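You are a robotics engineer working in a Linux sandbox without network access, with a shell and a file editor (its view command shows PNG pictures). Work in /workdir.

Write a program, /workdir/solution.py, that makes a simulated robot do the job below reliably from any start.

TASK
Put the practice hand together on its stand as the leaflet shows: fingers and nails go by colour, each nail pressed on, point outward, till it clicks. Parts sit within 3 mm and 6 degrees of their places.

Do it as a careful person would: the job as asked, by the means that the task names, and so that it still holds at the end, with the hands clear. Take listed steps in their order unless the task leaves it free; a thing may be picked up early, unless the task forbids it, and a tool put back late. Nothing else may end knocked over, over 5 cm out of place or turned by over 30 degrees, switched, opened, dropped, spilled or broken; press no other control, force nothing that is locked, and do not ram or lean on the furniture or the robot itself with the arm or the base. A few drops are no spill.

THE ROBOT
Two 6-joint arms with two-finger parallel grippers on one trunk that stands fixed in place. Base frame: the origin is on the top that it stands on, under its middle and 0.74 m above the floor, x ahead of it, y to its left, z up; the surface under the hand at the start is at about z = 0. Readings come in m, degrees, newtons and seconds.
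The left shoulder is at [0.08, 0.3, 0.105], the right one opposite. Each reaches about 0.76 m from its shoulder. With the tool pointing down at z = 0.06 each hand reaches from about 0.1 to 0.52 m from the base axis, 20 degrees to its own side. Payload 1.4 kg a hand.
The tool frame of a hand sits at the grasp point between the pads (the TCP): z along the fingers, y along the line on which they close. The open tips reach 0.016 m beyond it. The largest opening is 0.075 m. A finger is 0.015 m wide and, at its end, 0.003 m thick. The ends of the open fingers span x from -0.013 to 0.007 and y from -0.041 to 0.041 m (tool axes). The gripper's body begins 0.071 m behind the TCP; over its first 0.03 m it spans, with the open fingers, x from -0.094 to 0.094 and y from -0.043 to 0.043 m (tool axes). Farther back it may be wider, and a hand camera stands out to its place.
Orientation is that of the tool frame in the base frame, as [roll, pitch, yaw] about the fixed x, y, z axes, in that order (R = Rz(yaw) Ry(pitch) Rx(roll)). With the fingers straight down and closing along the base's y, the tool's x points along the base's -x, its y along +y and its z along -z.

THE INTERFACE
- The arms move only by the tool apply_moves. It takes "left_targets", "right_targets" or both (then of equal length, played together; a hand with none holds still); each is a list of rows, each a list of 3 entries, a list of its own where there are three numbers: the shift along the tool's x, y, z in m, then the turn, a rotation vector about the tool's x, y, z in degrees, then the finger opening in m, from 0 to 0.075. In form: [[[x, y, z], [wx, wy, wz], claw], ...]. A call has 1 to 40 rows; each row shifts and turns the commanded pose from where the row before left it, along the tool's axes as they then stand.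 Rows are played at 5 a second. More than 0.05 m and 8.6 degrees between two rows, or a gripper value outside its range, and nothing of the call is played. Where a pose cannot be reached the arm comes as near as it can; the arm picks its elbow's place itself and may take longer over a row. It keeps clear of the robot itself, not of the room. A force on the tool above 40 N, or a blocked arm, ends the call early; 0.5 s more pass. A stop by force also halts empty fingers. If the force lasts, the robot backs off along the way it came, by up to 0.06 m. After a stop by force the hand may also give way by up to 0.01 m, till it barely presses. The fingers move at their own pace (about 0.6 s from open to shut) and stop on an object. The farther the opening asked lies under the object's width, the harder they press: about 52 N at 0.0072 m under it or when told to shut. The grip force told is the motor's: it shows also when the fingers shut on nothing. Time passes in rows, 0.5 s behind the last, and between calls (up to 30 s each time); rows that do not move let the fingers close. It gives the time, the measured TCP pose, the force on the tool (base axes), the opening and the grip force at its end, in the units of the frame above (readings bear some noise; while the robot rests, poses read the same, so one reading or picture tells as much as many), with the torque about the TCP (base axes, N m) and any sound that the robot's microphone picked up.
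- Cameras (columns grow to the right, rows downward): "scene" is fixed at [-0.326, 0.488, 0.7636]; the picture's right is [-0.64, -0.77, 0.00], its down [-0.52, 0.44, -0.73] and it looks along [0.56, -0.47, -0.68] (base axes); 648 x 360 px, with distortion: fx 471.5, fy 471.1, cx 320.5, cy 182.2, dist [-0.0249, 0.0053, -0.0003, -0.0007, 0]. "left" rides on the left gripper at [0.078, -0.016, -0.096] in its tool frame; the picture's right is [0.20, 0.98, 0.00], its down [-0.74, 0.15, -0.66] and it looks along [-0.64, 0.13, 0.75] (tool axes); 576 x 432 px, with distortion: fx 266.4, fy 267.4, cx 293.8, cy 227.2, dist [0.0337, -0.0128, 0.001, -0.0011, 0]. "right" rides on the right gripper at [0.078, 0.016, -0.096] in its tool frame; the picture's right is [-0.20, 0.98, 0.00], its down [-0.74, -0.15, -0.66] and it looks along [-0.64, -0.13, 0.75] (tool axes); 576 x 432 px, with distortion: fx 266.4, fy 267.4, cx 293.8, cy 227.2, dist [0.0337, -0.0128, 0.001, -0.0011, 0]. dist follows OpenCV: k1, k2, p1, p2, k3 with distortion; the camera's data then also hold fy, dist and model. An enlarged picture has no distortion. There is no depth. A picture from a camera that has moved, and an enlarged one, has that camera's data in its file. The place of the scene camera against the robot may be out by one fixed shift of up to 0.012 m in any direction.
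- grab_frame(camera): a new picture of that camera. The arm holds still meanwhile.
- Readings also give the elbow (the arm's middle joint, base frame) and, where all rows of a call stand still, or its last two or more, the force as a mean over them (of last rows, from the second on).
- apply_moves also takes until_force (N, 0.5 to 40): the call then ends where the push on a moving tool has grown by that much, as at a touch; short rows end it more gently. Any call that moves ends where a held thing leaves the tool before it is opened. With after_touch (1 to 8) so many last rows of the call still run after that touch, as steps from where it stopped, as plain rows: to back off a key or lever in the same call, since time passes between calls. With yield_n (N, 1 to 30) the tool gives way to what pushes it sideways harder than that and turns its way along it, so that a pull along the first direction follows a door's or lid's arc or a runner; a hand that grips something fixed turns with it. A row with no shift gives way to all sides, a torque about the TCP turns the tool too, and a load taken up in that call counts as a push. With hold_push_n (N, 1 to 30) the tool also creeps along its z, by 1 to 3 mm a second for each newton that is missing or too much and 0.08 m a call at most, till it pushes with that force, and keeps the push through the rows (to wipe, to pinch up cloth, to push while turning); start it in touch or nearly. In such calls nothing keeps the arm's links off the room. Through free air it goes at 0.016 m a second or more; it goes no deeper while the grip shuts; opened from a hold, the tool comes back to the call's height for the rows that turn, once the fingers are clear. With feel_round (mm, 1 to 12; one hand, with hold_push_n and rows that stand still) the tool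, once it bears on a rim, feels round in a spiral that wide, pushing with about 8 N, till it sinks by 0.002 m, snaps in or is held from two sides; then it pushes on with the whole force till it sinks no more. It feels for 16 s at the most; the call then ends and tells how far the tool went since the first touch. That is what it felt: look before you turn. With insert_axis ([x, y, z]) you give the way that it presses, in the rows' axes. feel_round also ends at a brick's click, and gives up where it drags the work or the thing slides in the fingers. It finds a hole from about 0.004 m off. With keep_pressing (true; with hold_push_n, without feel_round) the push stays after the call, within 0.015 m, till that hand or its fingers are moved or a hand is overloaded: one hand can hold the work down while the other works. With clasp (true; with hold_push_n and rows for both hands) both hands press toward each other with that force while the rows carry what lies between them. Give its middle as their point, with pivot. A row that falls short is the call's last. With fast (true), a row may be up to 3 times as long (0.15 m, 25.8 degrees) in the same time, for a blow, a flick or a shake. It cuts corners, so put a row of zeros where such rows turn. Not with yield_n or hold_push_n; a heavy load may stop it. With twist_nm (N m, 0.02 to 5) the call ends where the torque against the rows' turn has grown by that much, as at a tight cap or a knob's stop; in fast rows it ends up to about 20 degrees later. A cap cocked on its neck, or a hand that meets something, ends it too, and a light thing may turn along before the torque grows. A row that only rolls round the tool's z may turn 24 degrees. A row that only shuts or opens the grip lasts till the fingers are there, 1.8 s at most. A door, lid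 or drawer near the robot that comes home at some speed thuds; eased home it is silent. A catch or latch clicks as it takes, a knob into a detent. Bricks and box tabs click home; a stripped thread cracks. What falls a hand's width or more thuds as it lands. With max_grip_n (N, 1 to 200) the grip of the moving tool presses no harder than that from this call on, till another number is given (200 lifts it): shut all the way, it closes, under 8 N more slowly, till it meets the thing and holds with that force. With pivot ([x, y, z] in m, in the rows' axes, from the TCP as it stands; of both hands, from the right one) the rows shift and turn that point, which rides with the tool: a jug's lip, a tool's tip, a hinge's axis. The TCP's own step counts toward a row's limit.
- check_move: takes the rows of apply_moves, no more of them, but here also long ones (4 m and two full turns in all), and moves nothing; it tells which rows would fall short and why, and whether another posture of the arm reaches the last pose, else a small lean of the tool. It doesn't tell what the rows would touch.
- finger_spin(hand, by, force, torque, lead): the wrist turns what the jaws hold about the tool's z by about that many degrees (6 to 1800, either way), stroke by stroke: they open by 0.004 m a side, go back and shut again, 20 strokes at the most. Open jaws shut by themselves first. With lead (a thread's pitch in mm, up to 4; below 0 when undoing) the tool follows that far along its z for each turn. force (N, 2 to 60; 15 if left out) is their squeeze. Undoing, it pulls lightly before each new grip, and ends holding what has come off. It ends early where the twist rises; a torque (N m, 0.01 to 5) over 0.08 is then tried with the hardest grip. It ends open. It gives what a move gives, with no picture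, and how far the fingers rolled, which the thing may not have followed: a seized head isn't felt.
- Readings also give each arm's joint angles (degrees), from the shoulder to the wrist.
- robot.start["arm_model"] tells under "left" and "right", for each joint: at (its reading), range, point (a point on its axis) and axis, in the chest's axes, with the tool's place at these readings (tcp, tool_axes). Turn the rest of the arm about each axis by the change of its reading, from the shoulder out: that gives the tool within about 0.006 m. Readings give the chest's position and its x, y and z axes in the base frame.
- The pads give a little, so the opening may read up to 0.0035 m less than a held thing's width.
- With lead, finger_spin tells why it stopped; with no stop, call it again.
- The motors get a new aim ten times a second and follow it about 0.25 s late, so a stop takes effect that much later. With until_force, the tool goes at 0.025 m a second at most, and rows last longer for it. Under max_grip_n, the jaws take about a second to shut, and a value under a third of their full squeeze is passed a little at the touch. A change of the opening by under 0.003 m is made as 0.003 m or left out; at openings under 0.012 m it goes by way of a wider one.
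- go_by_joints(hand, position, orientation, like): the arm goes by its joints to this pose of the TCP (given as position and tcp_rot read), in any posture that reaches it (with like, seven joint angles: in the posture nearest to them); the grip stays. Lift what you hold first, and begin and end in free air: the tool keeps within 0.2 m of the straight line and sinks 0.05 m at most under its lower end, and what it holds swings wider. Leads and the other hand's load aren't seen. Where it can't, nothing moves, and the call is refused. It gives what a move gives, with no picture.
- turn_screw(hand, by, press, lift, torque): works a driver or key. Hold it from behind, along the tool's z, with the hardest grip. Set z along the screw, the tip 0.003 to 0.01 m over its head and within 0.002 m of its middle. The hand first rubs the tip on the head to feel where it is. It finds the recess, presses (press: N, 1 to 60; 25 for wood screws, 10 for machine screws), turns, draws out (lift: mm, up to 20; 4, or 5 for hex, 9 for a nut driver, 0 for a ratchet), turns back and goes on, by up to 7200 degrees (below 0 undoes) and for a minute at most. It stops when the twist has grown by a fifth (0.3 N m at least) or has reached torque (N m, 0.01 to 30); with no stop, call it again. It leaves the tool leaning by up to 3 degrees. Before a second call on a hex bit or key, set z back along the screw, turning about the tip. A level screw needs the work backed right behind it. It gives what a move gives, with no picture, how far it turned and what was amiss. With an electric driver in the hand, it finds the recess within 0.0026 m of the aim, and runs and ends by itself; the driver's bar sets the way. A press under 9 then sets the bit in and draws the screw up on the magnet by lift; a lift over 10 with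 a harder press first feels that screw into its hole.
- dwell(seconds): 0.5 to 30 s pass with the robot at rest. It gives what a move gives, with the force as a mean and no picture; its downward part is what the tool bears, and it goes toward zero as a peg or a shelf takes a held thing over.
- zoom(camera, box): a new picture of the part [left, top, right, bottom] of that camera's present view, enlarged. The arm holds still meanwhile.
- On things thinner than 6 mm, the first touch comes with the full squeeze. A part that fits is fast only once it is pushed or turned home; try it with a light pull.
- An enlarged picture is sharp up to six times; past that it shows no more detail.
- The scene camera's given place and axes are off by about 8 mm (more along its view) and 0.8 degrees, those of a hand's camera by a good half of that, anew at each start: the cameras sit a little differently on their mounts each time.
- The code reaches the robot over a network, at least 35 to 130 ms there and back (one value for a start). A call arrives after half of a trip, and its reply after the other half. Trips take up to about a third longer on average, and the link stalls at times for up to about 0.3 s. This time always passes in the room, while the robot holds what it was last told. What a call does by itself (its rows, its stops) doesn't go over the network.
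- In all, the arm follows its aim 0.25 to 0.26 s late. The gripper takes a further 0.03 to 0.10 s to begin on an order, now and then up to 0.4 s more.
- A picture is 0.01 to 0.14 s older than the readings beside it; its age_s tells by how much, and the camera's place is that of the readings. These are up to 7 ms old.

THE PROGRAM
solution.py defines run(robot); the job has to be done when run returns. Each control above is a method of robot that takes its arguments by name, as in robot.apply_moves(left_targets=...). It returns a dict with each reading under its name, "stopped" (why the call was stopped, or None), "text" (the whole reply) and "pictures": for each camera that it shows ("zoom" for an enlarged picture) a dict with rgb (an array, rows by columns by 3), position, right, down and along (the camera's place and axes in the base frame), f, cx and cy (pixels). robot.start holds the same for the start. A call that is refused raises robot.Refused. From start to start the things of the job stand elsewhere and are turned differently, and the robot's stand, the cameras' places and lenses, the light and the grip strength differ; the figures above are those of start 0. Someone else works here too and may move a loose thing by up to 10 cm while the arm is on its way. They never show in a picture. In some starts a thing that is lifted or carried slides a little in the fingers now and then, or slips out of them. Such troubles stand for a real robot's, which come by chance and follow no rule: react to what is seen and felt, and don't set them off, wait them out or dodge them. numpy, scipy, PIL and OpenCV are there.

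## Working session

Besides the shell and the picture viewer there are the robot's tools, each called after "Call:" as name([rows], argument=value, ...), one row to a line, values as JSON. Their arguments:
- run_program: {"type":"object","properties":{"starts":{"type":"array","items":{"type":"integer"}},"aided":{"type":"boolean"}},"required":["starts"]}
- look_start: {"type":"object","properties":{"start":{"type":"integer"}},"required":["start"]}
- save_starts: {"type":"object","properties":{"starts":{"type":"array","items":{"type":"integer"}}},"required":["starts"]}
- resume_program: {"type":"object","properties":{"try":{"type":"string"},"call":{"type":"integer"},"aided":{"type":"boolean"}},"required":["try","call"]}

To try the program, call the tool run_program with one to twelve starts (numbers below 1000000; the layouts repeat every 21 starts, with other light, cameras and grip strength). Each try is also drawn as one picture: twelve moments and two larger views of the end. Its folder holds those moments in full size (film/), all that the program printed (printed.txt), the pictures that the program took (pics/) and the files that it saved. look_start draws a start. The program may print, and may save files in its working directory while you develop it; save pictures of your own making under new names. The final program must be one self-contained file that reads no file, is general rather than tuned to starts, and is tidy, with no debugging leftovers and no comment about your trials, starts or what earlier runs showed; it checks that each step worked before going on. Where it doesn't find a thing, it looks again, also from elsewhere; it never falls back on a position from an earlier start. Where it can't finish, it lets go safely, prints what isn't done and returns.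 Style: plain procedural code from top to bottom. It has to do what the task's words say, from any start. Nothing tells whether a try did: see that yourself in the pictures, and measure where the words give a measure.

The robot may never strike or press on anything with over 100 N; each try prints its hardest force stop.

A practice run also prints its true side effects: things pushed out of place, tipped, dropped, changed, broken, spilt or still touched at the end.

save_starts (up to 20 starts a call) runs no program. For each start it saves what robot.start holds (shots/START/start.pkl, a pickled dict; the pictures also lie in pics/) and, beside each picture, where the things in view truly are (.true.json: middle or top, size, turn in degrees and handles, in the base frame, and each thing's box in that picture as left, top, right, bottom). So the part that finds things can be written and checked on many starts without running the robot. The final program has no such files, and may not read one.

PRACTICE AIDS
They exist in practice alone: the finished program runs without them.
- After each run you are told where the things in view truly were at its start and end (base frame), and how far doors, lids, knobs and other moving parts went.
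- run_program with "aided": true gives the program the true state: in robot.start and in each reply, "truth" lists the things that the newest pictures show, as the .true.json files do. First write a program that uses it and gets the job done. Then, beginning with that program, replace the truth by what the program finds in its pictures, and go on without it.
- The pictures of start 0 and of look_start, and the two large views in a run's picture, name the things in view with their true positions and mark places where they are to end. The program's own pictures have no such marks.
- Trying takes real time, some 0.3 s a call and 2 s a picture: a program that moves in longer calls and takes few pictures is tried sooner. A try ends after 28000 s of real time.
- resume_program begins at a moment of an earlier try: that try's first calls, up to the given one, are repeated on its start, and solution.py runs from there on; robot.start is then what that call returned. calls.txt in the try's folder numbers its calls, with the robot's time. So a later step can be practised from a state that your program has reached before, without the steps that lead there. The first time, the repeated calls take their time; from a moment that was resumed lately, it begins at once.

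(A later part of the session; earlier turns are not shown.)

```bash
cd /workdir && cat src/75_finding.py src/80_planning.py
```

```text
# ---------------------------------------------------------------- finding things

NAIL_AT_REST = shift(z=5.9 * MM) @ spin(X, -24 * DEG)


def rests_of(body):
    """The ways in which a thing can lie on a level top, the usual one first."""
    rolls = {"nail": ((42, 5), (170, 6.2)), "finger": ((85, 8.6), (145, 14.5))}.get(body.kind, ())
    rolled = [shift(z=height * MM) @ spin(Y, side * roll * DEG) for roll, height in rolls for side in (-1, 1)]
    return [NAIL_AT_REST, shift(z=TAB_DEPTH * MM)] + rolled if body.kind == "nail" else [np.eye(4)] + rolled


def floors_under(job, point):
    """The heights of the level tops that a part round a point may lie on."""
    floors = [0.0]
    for body, height in ((job.stand, PLATE_TOP), (job.holder, HOLDER_TOP)):
        if body.pose is not None:
            outside = (np.abs(carry(inverse(body.pose), [point])[0]) - body.shape.corners.max(0))[:2].max()
            floors = floors * bool(outside > -0.015) + [height * MM] * bool(outside < 0.015)
    return floors


def resting_poses(job, body, point, turn):
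    """The poses in which a thing can lie over a point with its y axis turned by an angle."""
    floors = floors_under(job, point) if body.parent else [0.0]
    rests = [raised(rest, floor) for floor in floors for rest in rests_of(body)]
    if body.kind == "nail" and HOLDER_TOP * MM in floors:
        rests.append(shift(z=POST_TOP * MM))
    return shift(*point[:2]) @ spin(Z, turn) @ np.array(rests)


def settle(job, body):
    """Take in that a thing which was seen in its seat, or lying as usual on a top, is borne by it."""
    if body.seated:
        learn(job, body.parent, body, body.seat, HANDLING[body.kind].fit)
        return
    rests = resting_poses(job, body, body.pose[:3, 3], heading(body.pose))
    misses = length((step_between(body.pose, rests) / spread(1, 1, 4, *[13 if body.kind == "nail" else 4] * 2, 1))[:, 2:5])
    rest = rests[misses.argmin()]
    if misses.min() < 1:
        tilt = 5 if body.kind == "nail" or rest[Z, Z] < 0.9 else 0.2
        learn(job, job.trunk, body, rest, certainty(np.inf, np.inf, 0.2 + tilt / 10, tilt, tilt, np.inf))


def guesses_at(job, view, body, pose):
    """The ways in which a thing can lie so as to show where it was spotted."""
    turns = heading(pose) + np.pi * np.arange(2 if body.kind in ("stand", "holder", "nail") else 1)
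    if body is job.stand and job.palm.seated:
        turns = turns[np.cos(turns - heading(body.pose)) > 0]
    poses = np.vstack([resting_poses(job, body, pose[:3, 3], turn) for turn in turns])
    middle, *others = carry(np.vstack([[pose], poses]), body.shape.probes[0].points).mean(1)
    sight = middle - view.pose[:3, 3]
    poses[:, :3, 3] += middle - others + np.outer((others - middle)[:, Z] / min(sight[Z], -0.03), sight)
    return [Record(pose=pose, score=0.0, fit=None) for pose in poses]


def try_guesses(job, view, body, guesses, spreads):
    """Fit each guess at a body's pose to a view, add the fit's quality to its score, and put the best first."""
    for guess in guesses:
        expected, deviations = inverse(view.pose) @ guess.pose, view.pose[:3, :3].T * spreads.reshape(2, 1, 3)
        prior = block_diag(*(deviations @ np.swapaxes(deviations, 1, 2)))
        guess.fit = fit_outline(job, view, body, expected, prior)
        if guess.fit:
            guess.pose = view.pose @ guess.fit.pose
            guess.score += guess.fit.quality - 0.005 * guess.fit.surprise ** 2
    guesses.sort(key=lambda guess: -guess.score)
    fit = guesses[0].fit
    return bool(fit) and fit.match > 0.55 and fit.count > 0.22 * sum(part.count for part in body.shape.marks)


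def adopt(job, view, body, guess, spreads):
    """Take a fitted guess for a thing's pose. What sits on the thing is taken to have gone along with it."""
    assume(job, body, guess.pose, spreads)
    if body.parent is None:
        body.pose = resting_poses(job, body, guess.pose[:3, 3], heading(guess.pose))[0]
    learn(job, view.camera, body, guess.fit.seen, tempered(guess.fit))
    view.pose = place_of(view.camera)
    for part in family_of(job, body)[1:]:
        if length(offset_of(part)[:3]) > 4 * MM:
            rebase(job, part, lambda changes: place_of(part.parent, changes) @ part.seat, spread(1, 1, 0.3, 1, 1, 3))
            part.seen = False


def glimpse(job, view, signs, body):
    """Look all over a wide view for a thing, and note where it lies if it shows better than it did before."""
    pose, score = spot(job, view, signs, body)
    if score > max(0.7 if body.kind == "nail" else 0.3, body.likeness - 0.1):
        guesses = [guess for guess in guesses_at(job, view, body, pose) if guess.pose[Z, Z] > 0.9]
        found = try_guesses(job, view, body, guesses, spread(3, 3, 0.5, 1, 1, 4) * (1 + 5 * radius_of(body)))
        say('glimpse', body.name, '%.2f' % score, found, guesses[0].fit and '%.2f %d' % (guesses[0].fit.match, guesses[0].fit.count), euler(guesses[0].pose))
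        if found or body.kind == "nail" and guesses[0].fit:
            adopt(job, view, body, guesses[0], spread(50, 50, 3, 3, 3, 10) if body.parent else spread(50, 50, 0.3, 0.3, 0.3, 10))
            body.likeness = score
    if score > 0.4:
        rub_out(view, signs, body, pose)


def survey(job, view):
    """Learn from the things that a wide view shows where they were expected, and look all over it for the others."""
    signs = signs_in(job, view)
    map_table(job, view, signs)
    for body in job.things:
        if body.hand:
            continue
        sure = body.seen or body.likeness and body.kind != "nail"
        if not (sure and observe(job, view, body)):
            if body.pose is not None and likeness(view, signs, body.shape.probes[:1], body.pose) < -0.5:
                body.seen, body.likeness = False, 0.0
            if not body.seen and (not body.seated or body is job.palm):
                glimpse(job, view, signs, body)
        if body.pose is not None:
            rub_out(view, signs, body, body.pose)
    map_free_space(job)


def go_to_look(job, points, distance, used, steepness):
    """Bring the better placed hand's camera to look at points from a new side. A hand with a load is preferred."""
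    def cost(arm):
        away = length(points.mean(0) - arm.foot)
        return abs(away - 0.35) + 0.2 * tool_pose(arm)[Z, 3] - (arm.load is not None)

    for arm in sorted(job.arms, key=cost):
        park(job, other_arm(job, arm))
        direction = take_vantage(job, arm, points, distance, used, steepness)
        if direction is not None:
            used.append(direction)
            return arm.camera
    raise Setback("neither hand can look there")


def examine(job, body):
    """Go near where a thing is thought to be, and see how it lies: a nail, or a doubtful thing, from two sides."""
    used, guesses, size = [], [Record(pose=body.pose, score=0.03, fit=None)], radius_of(body)
    if body.parent and body.parent.pose is not None and length(offset_of(body)[:3]) < 0.03:
        guesses.append(Record(pose=seat_of(body), score=0.03, fit=None))
    for attempt in range(3):
        camera = go_to_look(job, carry(guesses[0].pose, body.shape.corners), 0.17 + size, used, (42 if size < 0.02 else 55) * DEG)
        if attempt == 0:
            view = view_of(job, camera, corners_of(body), 0.02 + 2 * doubt_of(job, camera, body))
            signs = signs_in(job, view)
            for other in job.things:
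                if other is not body and other.pose is not None:
                    rub_out(view, signs, other, place_of(other))
            pose, score = spot(job, view, signs, body, 6 * (body.kind == "palm"))
            if score > 0.4:
                guesses += guesses_at(job, view, body, pose) + [Record(pose=pose, score=0.0, fit=None)]
            elif not body.seated:
                return False
        if attempt or body.kind == "nail":
            view = view_of(job, camera, carry(guesses[-1 if attempt == 0 else 0].pose, body.shape.corners), 0.012)
        tilt = 0.5 if body.parent is None else 4 if attempt else 7
        found = try_guesses(job, view, body, guesses, spread(2, 2, tilt / 3, tilt, tilt, 3 + tilt / 2))
        say('examine', body.name, found, [round(g.score, 2) for g in guesses[:4]], euler(guesses[0].pose), tr(body))
        if found and (attempt or body.kind != "nail" and guesses[0].fit.match > 0.75):
            adopt(job, view, body, guesses[0], spread(5, 5, 3, 4, 4, 5) if body.parent else spread(10, 10, 0.3, 0.3, 0.3, 5))
            body.seen, body.likeness, body.seated = True, 1.0, in_seat(body)
            settle(job, body)
            return True
    return False


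def search(job, last_place):
    """Survey one wide view after another: round the last known place, from the scene camera, and from all over."""
    places, used = map_points(0.05).reshape(-1, 3), []
    reach = np.min([length(places - arm.foot) for arm in job.arms], 0)
    places = places[(reach < 0.65) & (reach > 0.12) & (places[:, X] > 0.05)]
    promise = np.exp(-length(places - (places.mean(0) if last_place is None else last_place)) / 0.25)
    for turn in range(10):
        if turn % 5 == (last_place is not None):
            for arm in job.arms:
                park(job, arm)
            survey(job, wide_view(job, job.scene, 3))
        else:
            target = places[(promise * (job.table[cells_of(places, FINE)] + 0.1)).argmax()]
            promise *= 1 - 0.9 * np.exp(-(length(places - target) / 0.2) ** 2)
            try:
                camera = go_to_look(job, target[None], 0.33 if job.known[cells_of(target, FINE)] else 0.5, used, 65 * DEG)
            except Setback:
                continue
            survey(job, wide_view(job, camera, 2))
        yield


def find(job, body):
    """See a thing from near, searching for it if it is not where it was."""
    if body.likeness and examine(job, body):
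        return
    if body.seated:
        body.parent.seen = False
        find(job, body.parent)
        if examine(job, body):
            return
    body.likeness, body.seated = 0.0, False
    for _ in search(job, None if body.pose is None else body.pose[:3, 3]):
        if body.likeness and examine(job, body):
            return
        body.likeness = 0.0
    raise Setback(f"the {body.name} is nowhere to be seen")


# ---------------------------------------------------------------- choosing grasps
# Few grasps reach both where a part lies and its seat. Where none does, the part is put down on a
# free spot and taken anew, by either hand. Costs count in such steps.

STANDOFF = 0.06
PAD = np.array([1.1, 0, 9.5]) * MM
# By kind: the part's width, its weight and the jaws' squeeze in N; how far it is lifted, how high it
# hovers before it is seated, how far it may then be rolled, the point of it that goes in first,
# and how closely its seat holds it.
HANDLING = {
    "palm": Record(width=0.046, weight=1.4, squeeze=30, rise=0.03, hover=0.0235, roll=6 * DEG, key=(0, 0, 0),
                   fit=certainty(0.6, 0.6, 0.15, 0.15, 0.15, 1)),
    "finger": Record(width=0.017, weight=0.1, squeeze=30, rise=0.03, hover=0.025, roll=16 * DEG, key=(0, 0, 0),
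                     fit=certainty(0.7, 0.7, 0.15, 0.3, 0.5, np.inf)),
    "nail": Record(width=0.015, weight=0.0, squeeze=50, rise=0.024, hover=0.0093, roll=4 * DEG,
                   key=(0, TAB_MIDDLE * MM, -TAB_DEPTH * MM), fit=certainty(0.5, 0.7, 2, 3, 3, 4))}


def opening_for(width):
    return 1.28 * width + 7 * MM


def jaw_poses(turns, tilts, leans, width):
    """Tool poses round a thing of some width at the origin, with the jaws' lowest corner level with it.

    A tilt is about the closing line and lifts the camera; a lean is across it and lifts one jaw.
    """
    depth = 6 * MM * (np.cos(tilts) + np.abs(np.sin(tilts)))
    height = np.abs(np.sin(leans)) * width / 2
    return shift(z=height) @ spin(Z, turns) @ spin(X, leans) @ shift(z=depth) @ DOWN @ spin(Y, tilts) @ shift(*-PAD)


def grasps_of(body):
    """Tool poses in a part's frame that take it across its width, and what each costs for its lean."""
    if body.kind == "palm":
        places, most_tilt, most_lean = (-45, -54, -62), 36, 0
    elif body.kind == "finger":
        places, most_tilt, most_lean = (0.55 * SLOT_PLACES[body.colour] + 3,), 36, 32
    else:
        places, most_tilt, most_lean = (-2.5,), 54, 32
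    places, turns, tilts, leans = combinations(places, (-90, 90), np.arange(-most_tilt, most_tilt + 1, 9),
                                               np.arange(-most_lean, most_lean + 1, 8))
    floors = np.minimum(0.6 - 0.2 * np.abs(leans), -0.8) - np.abs(tilts) / 45 if body.kind == "nail" else 2.5
    tools = shift(0, places * MM, floors * MM) @ jaw_poses(turns * DEG, tilts * DEG, leans * DEG, HANDLING[body.kind].width)
    gripper = carry(tools, np.vstack([jaw_points(HANDLING[body.kind].width + 5 * MM), GRIPPER_POINTS]))
    fits = (gap_to_solids(body.shape.solids, gripper) > 0).all(-1) | (body.kind != "palm")
    return Record(tools=tools[fits], costs=((leans / 16) ** 2 * 0.6 + np.abs(places - places[0]) / 60)[fits])


def strain(room, arm, body, tools, reserve=0.0):
    """What it costs an arm to work on a part at tool poses: endless where it is out of reach or blocked."""
    flat, handling = tools.reshape(-1, 4, 4), HANDLING[body.kind]
    q = readings_for(arm, np.stack([flat, raised(flat, handling.rise)]))
    spare = joint_room(q).min(0) + reserve
    gaps, opening = np.full((2, len(flat)), -1.0), arm.gape if arm.load is body else opening_for(handling.width)
    for index in np.array_split(np.flatnonzero(spare > 0), len(flat) // 4000 + 1):
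        gaps[:, index] = clearance(room, arm, q[0, index], opening) + reserve / DEG * MM
    costs = np.exp(-np.abs(spare) / (3 * DEG)) + 0.5 * np.exp(-np.abs(gaps[0]) / (1.5 * MM)) + (gaps[1] < 0)
    costs += 0.3 * ((np.arcsin(flat[:, Z, X]) - 8 * DEG) / (40 * DEG)) ** 4
    return np.where(gaps[0] > 0, costs, np.inf).reshape(tools.shape[:-2])


def seat_of(body):
    return place_of(body.parent) @ body.seat


def seats_for(body):
    """The seat on the parent, also rolled a little either way, and what each roll costs."""
    handling, shares = HANDLING[body.kind], np.linspace(-1, 1, 5)
    key = shift(*handling.key)
    return body.seat @ key @ spin(Y, shares * handling.roll) @ inverse(key), 1.2 * shares ** 2


def seat_costs(room, arm, body, grasps, reserve=0.0):
    """What it costs an arm to seat a part that it holds by any of some grasps (seats x grasps)."""
    seats, costs = seats_for(body)
    tools = (place_of(body.parent) @ seats)[:, None] @ grasps
    tilts, leans = np.arcsin(grasps[:, Z, X]), np.arcsin(grasps[:, Z, Y])
    fussiness = 1.2 if body.kind == "nail" else 0.3
    costs = costs[:, None] + fussiness * (((tilts - 5 * DEG) / (28 * DEG)) ** 2 + (leans / (20 * DEG)) ** 4)
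    blind = grasps[:, Y, X] * (-1 if body.kind == "palm" else 1) > 0
    return costs + 0.4 * blind + strain(room, arm, body, tools, reserve)


def family_of(job, body):
    """A body and all that sits on it."""
    return [body] + [each for part in job.parts if part.parent is body and part.seated for each in family_of(job, part)]


def free_spots(job, room, body, count):
    """Poses in which a part could lie on bare table, well away from all else."""
    crowded = cv2.dilate((room.heights > 0).astype(np.uint8), disc(0.016 / FINE)[1])
    crowded |= cv2.distanceTransform(job.table.astype(np.uint8), cv2.DIST_L2, 5) * FINE < 0.05
    crowded |= cv2.distanceTransform((room.heights < 0.04).astype(np.uint8), cv2.DIST_L2, 5) * FINE < 0.07
    places = map_points(FINE)[crowded == 0]
    places = places[np.min([length(places - arm.foot) for arm in job.arms], 0) < 0.55]
    places = places[job.random.integers(len(places), size=6 * count)]
    spots = shift(*places.T) @ spin(Z, job.random.uniform(-np.pi, np.pi, len(places))) @ rests_of(body)[0]
    return spots[~crowded[cells_of(carry(spots, body.shape.points), FINE)].any(-1)][:count]


def plan_for(job, body):
    """What it costs to finish a part from each grasp of each arm, and from each of some free spots."""
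    grasps, family = grasps_of(body), family_of(job, body)
    room, seat_room = survey_room(job, family), survey_room(job, family + [body.parent] * (body.kind == "nail"))
    spots = free_spots(job, room, body, 60000 // len(grasps.tools))[:600]
    held = np.array([seat_costs(seat_room, arm, body, grasps.tools).min(0) for arm in job.arms])
    at_spots = np.stack([strain(room, arm, body, spots[:, None] @ grasps.tools) for arm in job.arms], 1)
    for _ in range(3):
        lying = np.sort((at_spots + grasps.costs + held).reshape(len(spots), -1), 1)[:, :2].mean(1) + 1
        held = np.minimum(held, (at_spots + lying[:, None, None]).min(0))
    return Record(room=room, seat_room=seat_room, grasps=grasps.tools, spots=spots, held=held + grasps.costs, lying=lying)


def pick_costs(job, plan, body, poses):
    """What it costs to finish a part that lies at poses (... x 4 x 4), by each arm and grasp (... x 2 x grasps)."""
    return np.stack([strain(plan.room, arm, body, poses[..., None, :, :] @ plan.grasps) for arm in job.arms], -2) + plan.held


def best_hold(job, body):
    """The arm and the grasp that work best on a part at its seat."""
    grasps, room = grasps_of(body), survey_room(job, family_of(job, body) + [body.parent] * (body.kind == "nail"))
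    costs = np.array([seat_costs(room, arm, body, grasps.tools, JOINT_RESERVE / 2)[2] + grasps.costs for arm in job.arms])
    return cheapest(job, costs, grasps.tools)


def cheapest(job, costs, grasps):
    """The arm and grasp with the least cost; after setbacks, chance has a growing say."""
    costs = costs + 0.3 * job.setbacks * job.random.uniform(size=costs.shape)
    which, grasp = np.unravel_index(costs.argmin(), costs.shape)
    if not np.isfinite(costs[which, grasp]):
        raise Setback("neither arm can reach")
    return job.arms[which], grasps[grasp]
```

```bash
cd /workdir && cat src/85_handling.py src/86_helping.py
```

```text
# ---------------------------------------------------------------- handling

def reaches(arm, tool):
    return joint_room(readings_for(arm, tool)) > -JOINT_RESERVE / 2


def above(arm, tool, height):
    """A pose straight above a tool pose, or one drawn back from there where the arm cannot reach that."""
    ways = [raised(tool @ shift(z=-share * height), (1 - 0.7 * share) * height) for share in (0, 0.35, 0.7, 1)]
    return next((way for way in ways if reaches(arm, way)), tool)


def come_over(job, arm, body, tool):
    """Travel to above a tool pose for a part."""
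    park(job, other_arm(job, arm))
    low = above(arm, tool, HANDLING[body.kind].rise)
    travel(job, arm, path_through(arm, [above(arm, low, 0.025)])[0])


def rise(job, arm, height):
    glide(job, arm, above(arm, tool_pose(arm), height), 0.008)


def expect(job, arm, body):
    """Look at a thing that the next move depends on, if it should show."""
    if len(marks_in_view(job, arm.camera, body).points) >= 12 and not look_at(job, arm.camera, body):
        body.seen = False
        raise Setback(f"the {body.name} is not where it was")


def check_load(job, arm):
    """Measure how a part lies in the jaws, where it may have slid or swung. If that fails, it is to be put down."""
    body = arm.load
    for slide in (1, 4):
        loosen(job, body, slide * spread(0.8, 0.05, 0.8, 0.6, 3, 0.3), PAD)
        if look_at(job, arm.camera, body, least_match=0.6 + 0.025 * slide):
            return True
    arm.misses += 50
    return False


def shut_on(job, arm, body, least, most, squeeze):
    """Shut the jaws on a part, and see that they stop within a range of openings."""
    arm.gape = arm.grip
    set_opening(job, arm, 0.0, squeeze)
    say('shut', arm.opening * 1000, tr(body))
    if not least < arm.opening < most:
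        body.seen = False
        raise Setback(f"the jaws missed the {body.name}")
    arm.width, arm.misses, body.seated = arm.opening, 0, False
    attach(job, body, arm, spread(0.8, 0.5, 0.8, 6, 3, 3))


def square_up(body, site):
    """Take in that the pads have turned and shifted a part until a site of it lies evenly between them."""
    across = (body.pose @ site)[:3, Y]
    turn = np.cross(across, (0, np.sign(across[Y]), 0))
    body.pose = nudged(shift(*PAD), np.r_[0, 0, 0, turn]) @ shift(*-PAD) @ body.pose
    body.pose = shift(y=-(body.pose @ site)[Y, 3]) @ body.pose


def take_hold(job, arm, body, width):
    """Take a part across its middle, where it is about so wide."""
    shut_on(job, arm, body, 0.7 * width - 2 * MM, width + 4 * MM, HANDLING[body.kind].squeeze)
    middle = carry(inverse(body.pose), [PAD])[0] * (0, 1, 0) + middle_of(body) * (0, 0, 1)
    body.pose = shift(y=-carry(body.pose, [middle])[0, Y]) @ body.pose
    if body.kind == "palm":
        square_up(body, shift(*middle) @ spin(Z, np.pi / 2))
        body.shape = palm_shape(arm.opening / MM)


def reach_down(job, arm, body, grasp, opening, short):
    """Bring the jaws by eye to a pose in a part's frame. Over a short last stretch they may touch it."""
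    arm.grip, job.handled = opening, job.handled + 1
    come_over(job, arm, body, body.pose @ grasp)
    expect(job, arm, body)
    glide(job, arm, above(arm, body.pose @ grasp, HANDLING[body.kind].rise))
    look_at(job, arm.camera, body)
    glide(job, arm, raised(body.pose @ grasp, short + MM), 0.006)
    home_in(job, arm, PAD, carry(body.pose @ grasp, [PAD])[0], 0.5 * MM if short or body.kind == "nail" else MM, short)
    if short:
        sink(job, arm, short)


def pick(job, arm, body, grasp, width):
    reach_down(job, arm, body, grasp, opening_for(width), 0)
    take_hold(job, arm, body, width)
    rise(job, arm, HANDLING[body.kind].rise)
    check_load(job, arm)


def let_go(job, arm):
    """Open the jaws, rise clear of the part and see how it lies."""
    body = arm.load
    set_opening(job, arm, min(arm.width + (0.02 if body.kind == "palm" else 0.009), arm.gape))
    detach(job, arm, np.zeros(6))
    loosen(job, body, spread(1, 1, 2, 4, 4, 3), spot_at(arm, PAD))
    review(job, arm, body)


def review(job, arm, body):
    """Rise clear of a part that was worked on, and look at it."""
    rise(job, arm, HANDLING[body.kind].rise)
    set_opening(job, arm, max(arm.grip, 0.05))
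    body.seen = look_at(job, arm.camera, body)
    if body.seen:
        body.seated = in_seat(body)
        say('review', body.name, mmdeg(offset_of(body)), toff(body))
        settle(job, body)


def put_down(job, arm, spot):
    body = arm.load
    come_over(job, arm, body, spot @ inverse(body.pose))
    check_load(job, arm)
    glide(job, arm, raised(spot @ inverse(body.pose), 0.01))
    glide(job, arm, spot @ inverse(body.pose), 0.003, free=False)
    let_go(job, arm)


def lower_load(job, arm):
    """Set the load down on whatever lies straight below it."""
    points = np.vstack([corners_of(arm.load), carry(tool_pose(arm), jaw_points(arm.opening))])
    drop = (points[:, Z] - survey_room(job).jaws[cells_of(points, FINE)]).min() - 3 * MM
    rise(job, arm, -drop)
    let_go(job, arm)


def share_in_view(job, arm, q, body):
    """What share of a body's marks, the sharp ones counting most, an arm's camera would see at joint angles."""
    present, arm.q = arm.q, q
    line = marks_in_view(job, arm.camera, body)
    arm.q = present
    return np.sum(line.noise ** -2.0) / sum(part.count * part.noise ** -2 for part in body.shape.marks)


def approach_seat(job, arm, seat):
    """Come over a seat, on the way looking at its parent from a place where the load does not hide it."""
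    body = arm.load
    park(job, other_arm(job, arm))
    loosen(job, body.parent, spread(0.7, 0.7, 0, 0, 0, 0.4))
    steps = job.random.uniform(-1, 1, (400, 6)) * spread(110, 110, 20, 15, 15, 20) * np.linspace(0, 1, 400)[:, None] ** 0.6
    q = readings_for(arm, raised(nudged(place_of(body.parent) @ seat @ inverse(body.pose), steps), 0.05))
    usable = joint_room(q) > 0
    usable[usable] = travel_gaps(job, survey_room(job), arm, q[usable])[0] > 0.012
    tried = np.flatnonzero(usable)[::usable.sum() // 50 + 1]
    if len(tried):
        shares = np.array([share_in_view(job, arm, q[k], body.parent) for k in tried])
        best = tried[np.argmax(np.sqrt(np.minimum(shares, 0.5)) - 2 * length(steps[tried, :3]) - 0.2 * length(steps[tried, 3:]))]
        say('peek', body.name, '%.2f' % shares[0], 'best %.0f' % (1000 * length(steps[best, :3])), '%.2f' % shares[tried == best][0])
        travel(job, arm, q[best])
        expect(job, arm, body.parent)
    come_over(job, arm, body, place_of(body.parent) @ seat @ inverse(body.pose))


def aim_at_seat(job, arm, seat):
    """Bring the held part from above its parent to just over a seat on it, by eye."""
    body = arm.load
    handling = HANDLING[body.kind]

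    def goal():
        return place_of(body.parent) @ seat

    glide(job, arm, raised(goal() @ inverse(body.pose), handling.rise))
    if not check_load(job, arm):
        raise Setback(f"the {body.name} has shifted in the jaws")
    look_at(job, arm.camera, body.parent)
    glide(job, arm, raised(goal() @ inverse(body.pose), handling.hover + MM), 0.006)
    for again in (True, False):
        key, drop = carry(body.pose, [handling.key])[0], 3.5 * MM
        home_in(job, arm, key, carry(raised(goal(), handling.hover - drop), [handling.key])[0], 0.25 * MM, drop)
        if again:
            look_at(job, arm.camera, body.parent)
    return key


def offset_of(body):
    """How far a part is shifted and turned from its seat, in the seat's axes."""
    key = shift(*HANDLING[body.kind].key)
    return step_between(key, inverse(seat_of(body)) @ place_of(body) @ key)


def in_seat(body):
    if body.parent is None or body.parent.pose is None or body.hand:
        return False
    offset = offset_of(body)
    return length(offset[:2]) < 4 * MM and offset[Z] < 6.5 * MM and length(offset[3:5]) < 14 * DEG


def set_in(job, arm, seat):
    """Lower the held palm onto its pins, or the held finger into its socket; where it sticks, try a little aside."""
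    body = arm.load
    inward = 0.7 * (body.kind == "finger")
    for across, along in ((0, 0), (0, -1.8), (0, 1.8), (1.8, 0), (-1.8, 0), (0, -3.6)):
        key = aim_at_seat(job, arm, seat @ shift(across * MM, (along - inward) * MM))
        sink(job, arm, 8 * MM)
        glide(job, arm, raised(place_of(body.parent) @ seat @ inverse(body.pose), -MM), 0.003, free=False)
        press(job, arm, key, (3, 6))
        if body.kind == "finger":
            loosen(job, body, spread(1, 0.1, 1, 1, 5, 1), PAD)
            look_at(job, arm.camera, body)
        say('set in', across, along, mmdeg(offset_of(body)), toff(body))
        if offset_of(body)[Z] < 8 * MM:
            let_go(job, arm)
            return
        loosen(job, body.parent, spread(1, 1, 0, 0, 0, 0.5))
        glide(job, arm, raised(place_of(body.parent) @ seat @ inverse(body.pose), HANDLING[body.kind].rise), 0.006, free=False)
    raise Setback(f"the {body.name} did not go in")


def press_on(job, arm, seat):
    """Press the held nail's tab into its finger's slot, trying a little to each side if it stands on the rim."""
    body = arm.load
    for across, along in ((0, 0), (0, 0), (0.7, 0), (-0.7, 0), (0, 0.8), (0, -0.8)):
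        key = aim_at_seat(job, arm, shift(across * MM, along * MM) @ seat)
        sink(job, arm, offset_of(body)[Z] - TAB_DEPTH * MM + MM)
        say('before', mmdeg(offset_of(body)), toff(body))
        body.clicked, moved = press(job, arm, key, (3, 6, 10, 14, 18, 22))
        say('pressed', across, along, body.clicked, moved * 1000, mmdeg(offset_of(body)), toff(body))
        if body.clicked or (length(offset_of(body)[:2]) < 2 * MM and offset_of(body)[Z] < 3.5 * MM):
            let_go(job, arm)
            return
        loosen(job, body.parent, spread(0.2, 0.2, 0.1, 0.3, 0.3, 0.5))
    raise Setback(f"the {body.name} did not go in")


def press_home(job, body):
    """Push a nail that stands in its slot down with the jaws' ends until it clicks."""
    arm, grasp = best_hold(job, body)
    reach_down(job, arm, body, raised(grasp, 7 * MM), 6 * MM, 3 * MM)
    body.clicked, _ = press(job, arm, TIP, range(4, 37, 4))
    loosen(job, body, spread(0.5, 0.5, 3, 3, 3, 1))
    loosen(job, body.parent, spread(0.2, 0.2, 0.1, 0.3, 0.3, 1))
    review(job, arm, body)


def straighten(job, body):
    """Swivel a finger in its socket until it points the way it should."""
    arm, grasp = best_hold(job, body)
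    reach_down(job, arm, body, grasp, opening_for(HANDLING["finger"].width), 0)
    look_at(job, arm.camera, body.parent)
    take_hold(job, arm, body, HANDLING["finger"].width)
    check_load(job, arm)
    glide(job, arm, seat_of(body) @ inverse(body.pose), 0.003, free=False)
    home_in(job, arm, PAD, carry(seat_of(body) @ inverse(body.pose), [PAD])[0], 0.5 * MM)
    let_go(job, arm)


def deliver(job, plan, arm):
    """Seat the held part, or else put it down where a better grasp can take it."""
    body = arm.load
    grasp = inverse(body.pose)
    seating = seat_costs(plan.seat_room, arm, body, grasp[None], JOINT_RESERVE / 2)[:, 0]
    resting = strain(plan.room, arm, body, plan.spots @ grasp, JOINT_RESERVE / 2) + np.minimum(plan.lying, 50 * length(plan.spots[:, :3, 3]))
    resting += 2 * length(plan.spots[:, :3, 3] - place_of(body)[:3, 3])
    say('deliver', euler(grasp), 'seat', seating.min().round(1), 'rest', resting.min().round(1), plan.spots[resting.argmin(), :2, 3] * 1000)
    if not np.isfinite(min(seating.min(), resting.min())):
        lower_load(job, arm)
    elif resting.min() < seating.min() + 2 * arm.misses:
        put_down(job, arm, plan.spots[resting.argmin()])
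    else:
        seat = seats_for(body)[0][seating.argmin()]
        arm.misses += 1
        approach_seat(job, arm, seat)
        (press_on if body.kind == "nail" else set_in)(job, arm, seat)


# ---------------------------------------------------------------- parts that lie badly

def turn_over(job, plan, body):
    """Pick up a nail that lies on its back by its tab, and hand it to the other arm, which takes it as usual."""
    turns, tilts, leans = combinations((-90, 90), np.arange(-27, 28, 9), (-8, 0, 8))
    pinches = shift(0, TAB_MIDDLE * MM, -MM) @ spin(Y, np.pi) @ jaw_poses(turns * DEG, tilts * DEG, leans * DEG, 0.01)
    costs = np.array([strain(plan.room, arm, body, body.pose @ pinches) for arm in job.arms])
    giver, pinch = cheapest(job, costs + (tilts / 20) ** 2 + (leans / 16) ** 2, pinches)
    pick(job, giver, body, pinch, TAB_WIDTH * MM)
    hand_over(job, plan, giver)


def meeting(job, plan, giver, taker):
    """Where a held nail can change hands, low over the table, and the grasp by which it is then taken."""
    body, count = giver.load, 30000
    places = job.random.uniform((0.2, -0.12, 0.04), (0.5, 0.12, 0.12), (count, 3))
    poses = nudged(shift(*places.T), np.c_[0 * places, Rotation.random(count, random_state=job.random).as_rotvec()])
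    q = readings_for(giver, poses @ np.array([inverse(body.pose), inverse(body.pose) @ shift(z=-STANDOFF)])[:, None])
    usable = joint_room(q).min(0) > 6 * DEG
    usable[usable] = clearance(plan.room, giver, q[0, usable], 0.01, wide=True)[1] > 0.025
    poses = poses[usable]
    facing = (body.pose @ plan.grasps)[:, Z, Z]
    suits = (facing < np.cos(125 * DEG)) & (np.abs(plan.grasps[:, Z, Y]) < 0.01)
    grasps, costs = plan.grasps[suits], plan.held[job.arms.index(taker)][suits] + 2 * facing[suits]
    q = readings_for(taker, poses[:, None] @ np.array([grasps, grasps @ shift(z=-STANDOFF)])[:, None])
    usable = joint_room(q).min(0) > 6 * DEG
    usable[usable] = clearance(plan.room, taker, q[0, usable], 0.025, wide=True)[1] > 0.025
    costs = np.where(usable, costs + 25 * poses[:, None, Z, 3], np.inf)
    if not np.isfinite(costs).any():
        raise Setback("the hands cannot meet")
    pose, grasp = np.unravel_index(costs.argmin(), costs.shape)
    return poses[pose], grasps[grasp]


def hand_over(job, plan, giver):
    body, taker = giver.load, other_arm(job, giver)
    pose, grasp = meeting(job, plan, giver, taker)
    travel(job, giver, readings_for(giver, pose @ inverse(body.pose)))
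    check_load(job, giver)
    taker.grip = opening_for(HANDLING["nail"].width)
    travel(job, taker, readings_for(taker, place_of(body) @ grasp @ shift(z=-STANDOFF)))
    for back in (0.025, 0.001):
        expect(job, taker, body)
        glide(job, taker, place_of(body) @ grasp @ shift(z=-back), 0.006)
    look_at(job, taker.camera, body)
    home_in(job, taker, PAD, carry(place_of(body) @ grasp, [PAD])[0], 0.5 * MM)
    take_hold(job, taker, body, HANDLING["nail"].width)
    giver.load = None
    set_opening(job, giver, opening_for(TAB_WIDTH * MM))
    glide(job, giver, tool_pose(giver) @ shift(z=-STANDOFF), 0.006)
    check_load(job, taker)


PINCH_DROP = 0.013


def pinch_sites(body):
    """Frames in a part, with y across two of its sides that face away from each other, and its width at each."""
    if body.kind == "palm":
        sites = [shift(x * MM, y * MM, 12 * MM) @ spin(Z, (angle + 90) * DEG) for x, y, angle, _ in PALM_PINCHES]
        widths = np.array(PALM_PINCHES)[:, 3] * MM
    else:
        turns = [spin(Z, np.pi / 2), spin(X, np.pi / 2)] + [np.eye(4)] * (body.kind == "nail")
        sites = [shift(*middle_of(body) * (0, along, 1)) @ turn for along in (0.6, 1, 1.4) for turn in turns]
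        widths = np.ptp(carry(inverse(np.array(sites)), body.shape.corners)[..., Y], axis=1)
    return np.array([site @ spin(Z, turn) for site in sites for turn in (0, np.pi)]), np.repeat(widths, 2)


def gap_to_part(body, points):
    """How far points lie outside a part, where the palm's sockets and their slots count as outside."""
    gaps = gap_to_solids(body.shape.solids, points)
    for colour in COLOURS if body.kind == "palm" else ():
        x, y, _ = np.moveaxis(carry(inverse(seat_on_palm(colour)), points), -1, 0)
        gaps = np.max([gaps, SOCKET_RADIUS * MM - np.hypot(x, y), np.minimum(SOCKET_MOUTH * MM / 2 - np.abs(x), y)], 0)
    return gaps


def pinch_merits(room, arm, body, tools, widths, openings, slants):
    """The least of the margins by which pinches can be made, in mm or degrees; tools are in the part's frame."""
    q = readings_for(arm, np.array([body.pose, raised(body.pose, PINCH_DROP)])[:, None, None] @ tools)
    merits = joint_room(q).min(0) / DEG - 100
    usable = merits > -100
    tools, widths, openings, slants = tools[usable], (widths + 0 * slants)[usable], openings[usable], slants[usable]
    bites = carry(tools, PAD + np.multiply.outer(widths / 2 - 2.5 * MM, [(0, -1, 0), (0, 1, 0)]))
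    openings = np.array([openings, widths / np.cos(slants) + 7 * MM])
    jaws = carry(tools, jaw_points(openings))
    higher_tip = np.max([carry(body.pose, jaw)[..., Z].min(-1) for jaw in np.split(jaws[0], 2, 1)], 0)
    margins = np.array([merits[usable] + 100, clearance(room, arm, q[0, usable], openings[0])[0] / MM + 1,
                        gap_to_part(body, jaws).min((0, 2)) / MM, 0.5 - gap_to_part(body, bites).max(-1) / MM,
                        (0.8 * corners_of(body)[:, Z].max() - higher_tip) / MM, np.where(widths < 0.01, 5.5, 3.5) - slants / (10 * DEG)])
    merits[usable] = -np.log(np.exp(-np.maximum(margins, -80)).sum(0))
    return merits


def best_pinch(job, room, arm, body):
    """Search every site for its best pinch, by keeping the better ones of many and varying them."""
    sites, widths = (each[:, None] for each in pinch_sites(body))
    low, high = np.array([(-10 * MM, -6 * MM, -0.8, -0.8, -np.pi, 7 * MM), (10 * MM, 6 * MM, 0.8, 0.8, np.pi, 16 * MM)])
    trials = job.random.uniform(low, high, (len(sites), 1500, 6))
    for share in np.geomspace(0.15, 0.01, 12):
        along, up, turns, leans, tilts, spare = np.moveaxis(trials, -1, 0)
        slants = np.hypot(turns, leans)
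        openings = np.minimum(widths / np.cos(slants) + spare, WIDE_OPEN)
        tools = sites @ shift(along, 0, up) @ spin(Z, turns) @ spin(X, leans) @ spin(Y, tilts + np.pi) @ shift(*-PAD)
        merits = pinch_merits(room, arm, body, tools, widths, openings, slants)
        kept = np.take_along_axis(trials, np.argsort(-merits)[:, :12, None], 1)
        steps = job.random.normal(0, share, (len(sites), 240, 6)) * np.minimum(high - low, 1.2)
        trials = np.hstack([kept, np.clip(np.repeat(kept, 20, 1) + steps, low, high)])
    best = np.unravel_index(merits.argmax(), merits.shape)
    return Record(arm=arm, merit=merits[best], site=sites[best[0], 0], grasp=tools[best], opening=openings[best])


def pinch(job, plan, body):
    """Pick up a part that no usual grasp reaches by any piece of it, just to put it down elsewhere."""
    best = max((best_pinch(job, plan.room, arm, body) for arm in job.arms), key=lambda each: each.merit)
    say('pinch', best.arm.side, 'merit %.1f opening %.0f' % (best.merit, best.opening * 1000), euler(best.grasp), carry(best.grasp, [PAD]) * 1000)
    if best.merit < -1:
        raise Setback(f"the {body.name} is out of reach")
    arm = best.arm
    reach_down(job, arm, body, best.grasp, best.opening, PINCH_DROP)
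    press(job, arm, TIP, (0.5,))
    say('down', mmdeg(step_between(body.pose @ best.grasp, tool_pose(arm))), tr(body))
    if spot_at(arm, PAD)[Z] - carry(body.pose @ best.grasp, [PAD])[0, Z] > 4 * MM:
        raise Setback(f"the jaws stand on the {body.name}")
    shut_on(job, arm, body, 2 * MM, best.opening, 50)
    square_up(body, best.site)
    arm.misses = 50
    rise(job, arm, HANDLING[body.kind].rise)
    check_load(job, arm)
    say('lifted', tr(body), best.arm.opening * 1000)
```

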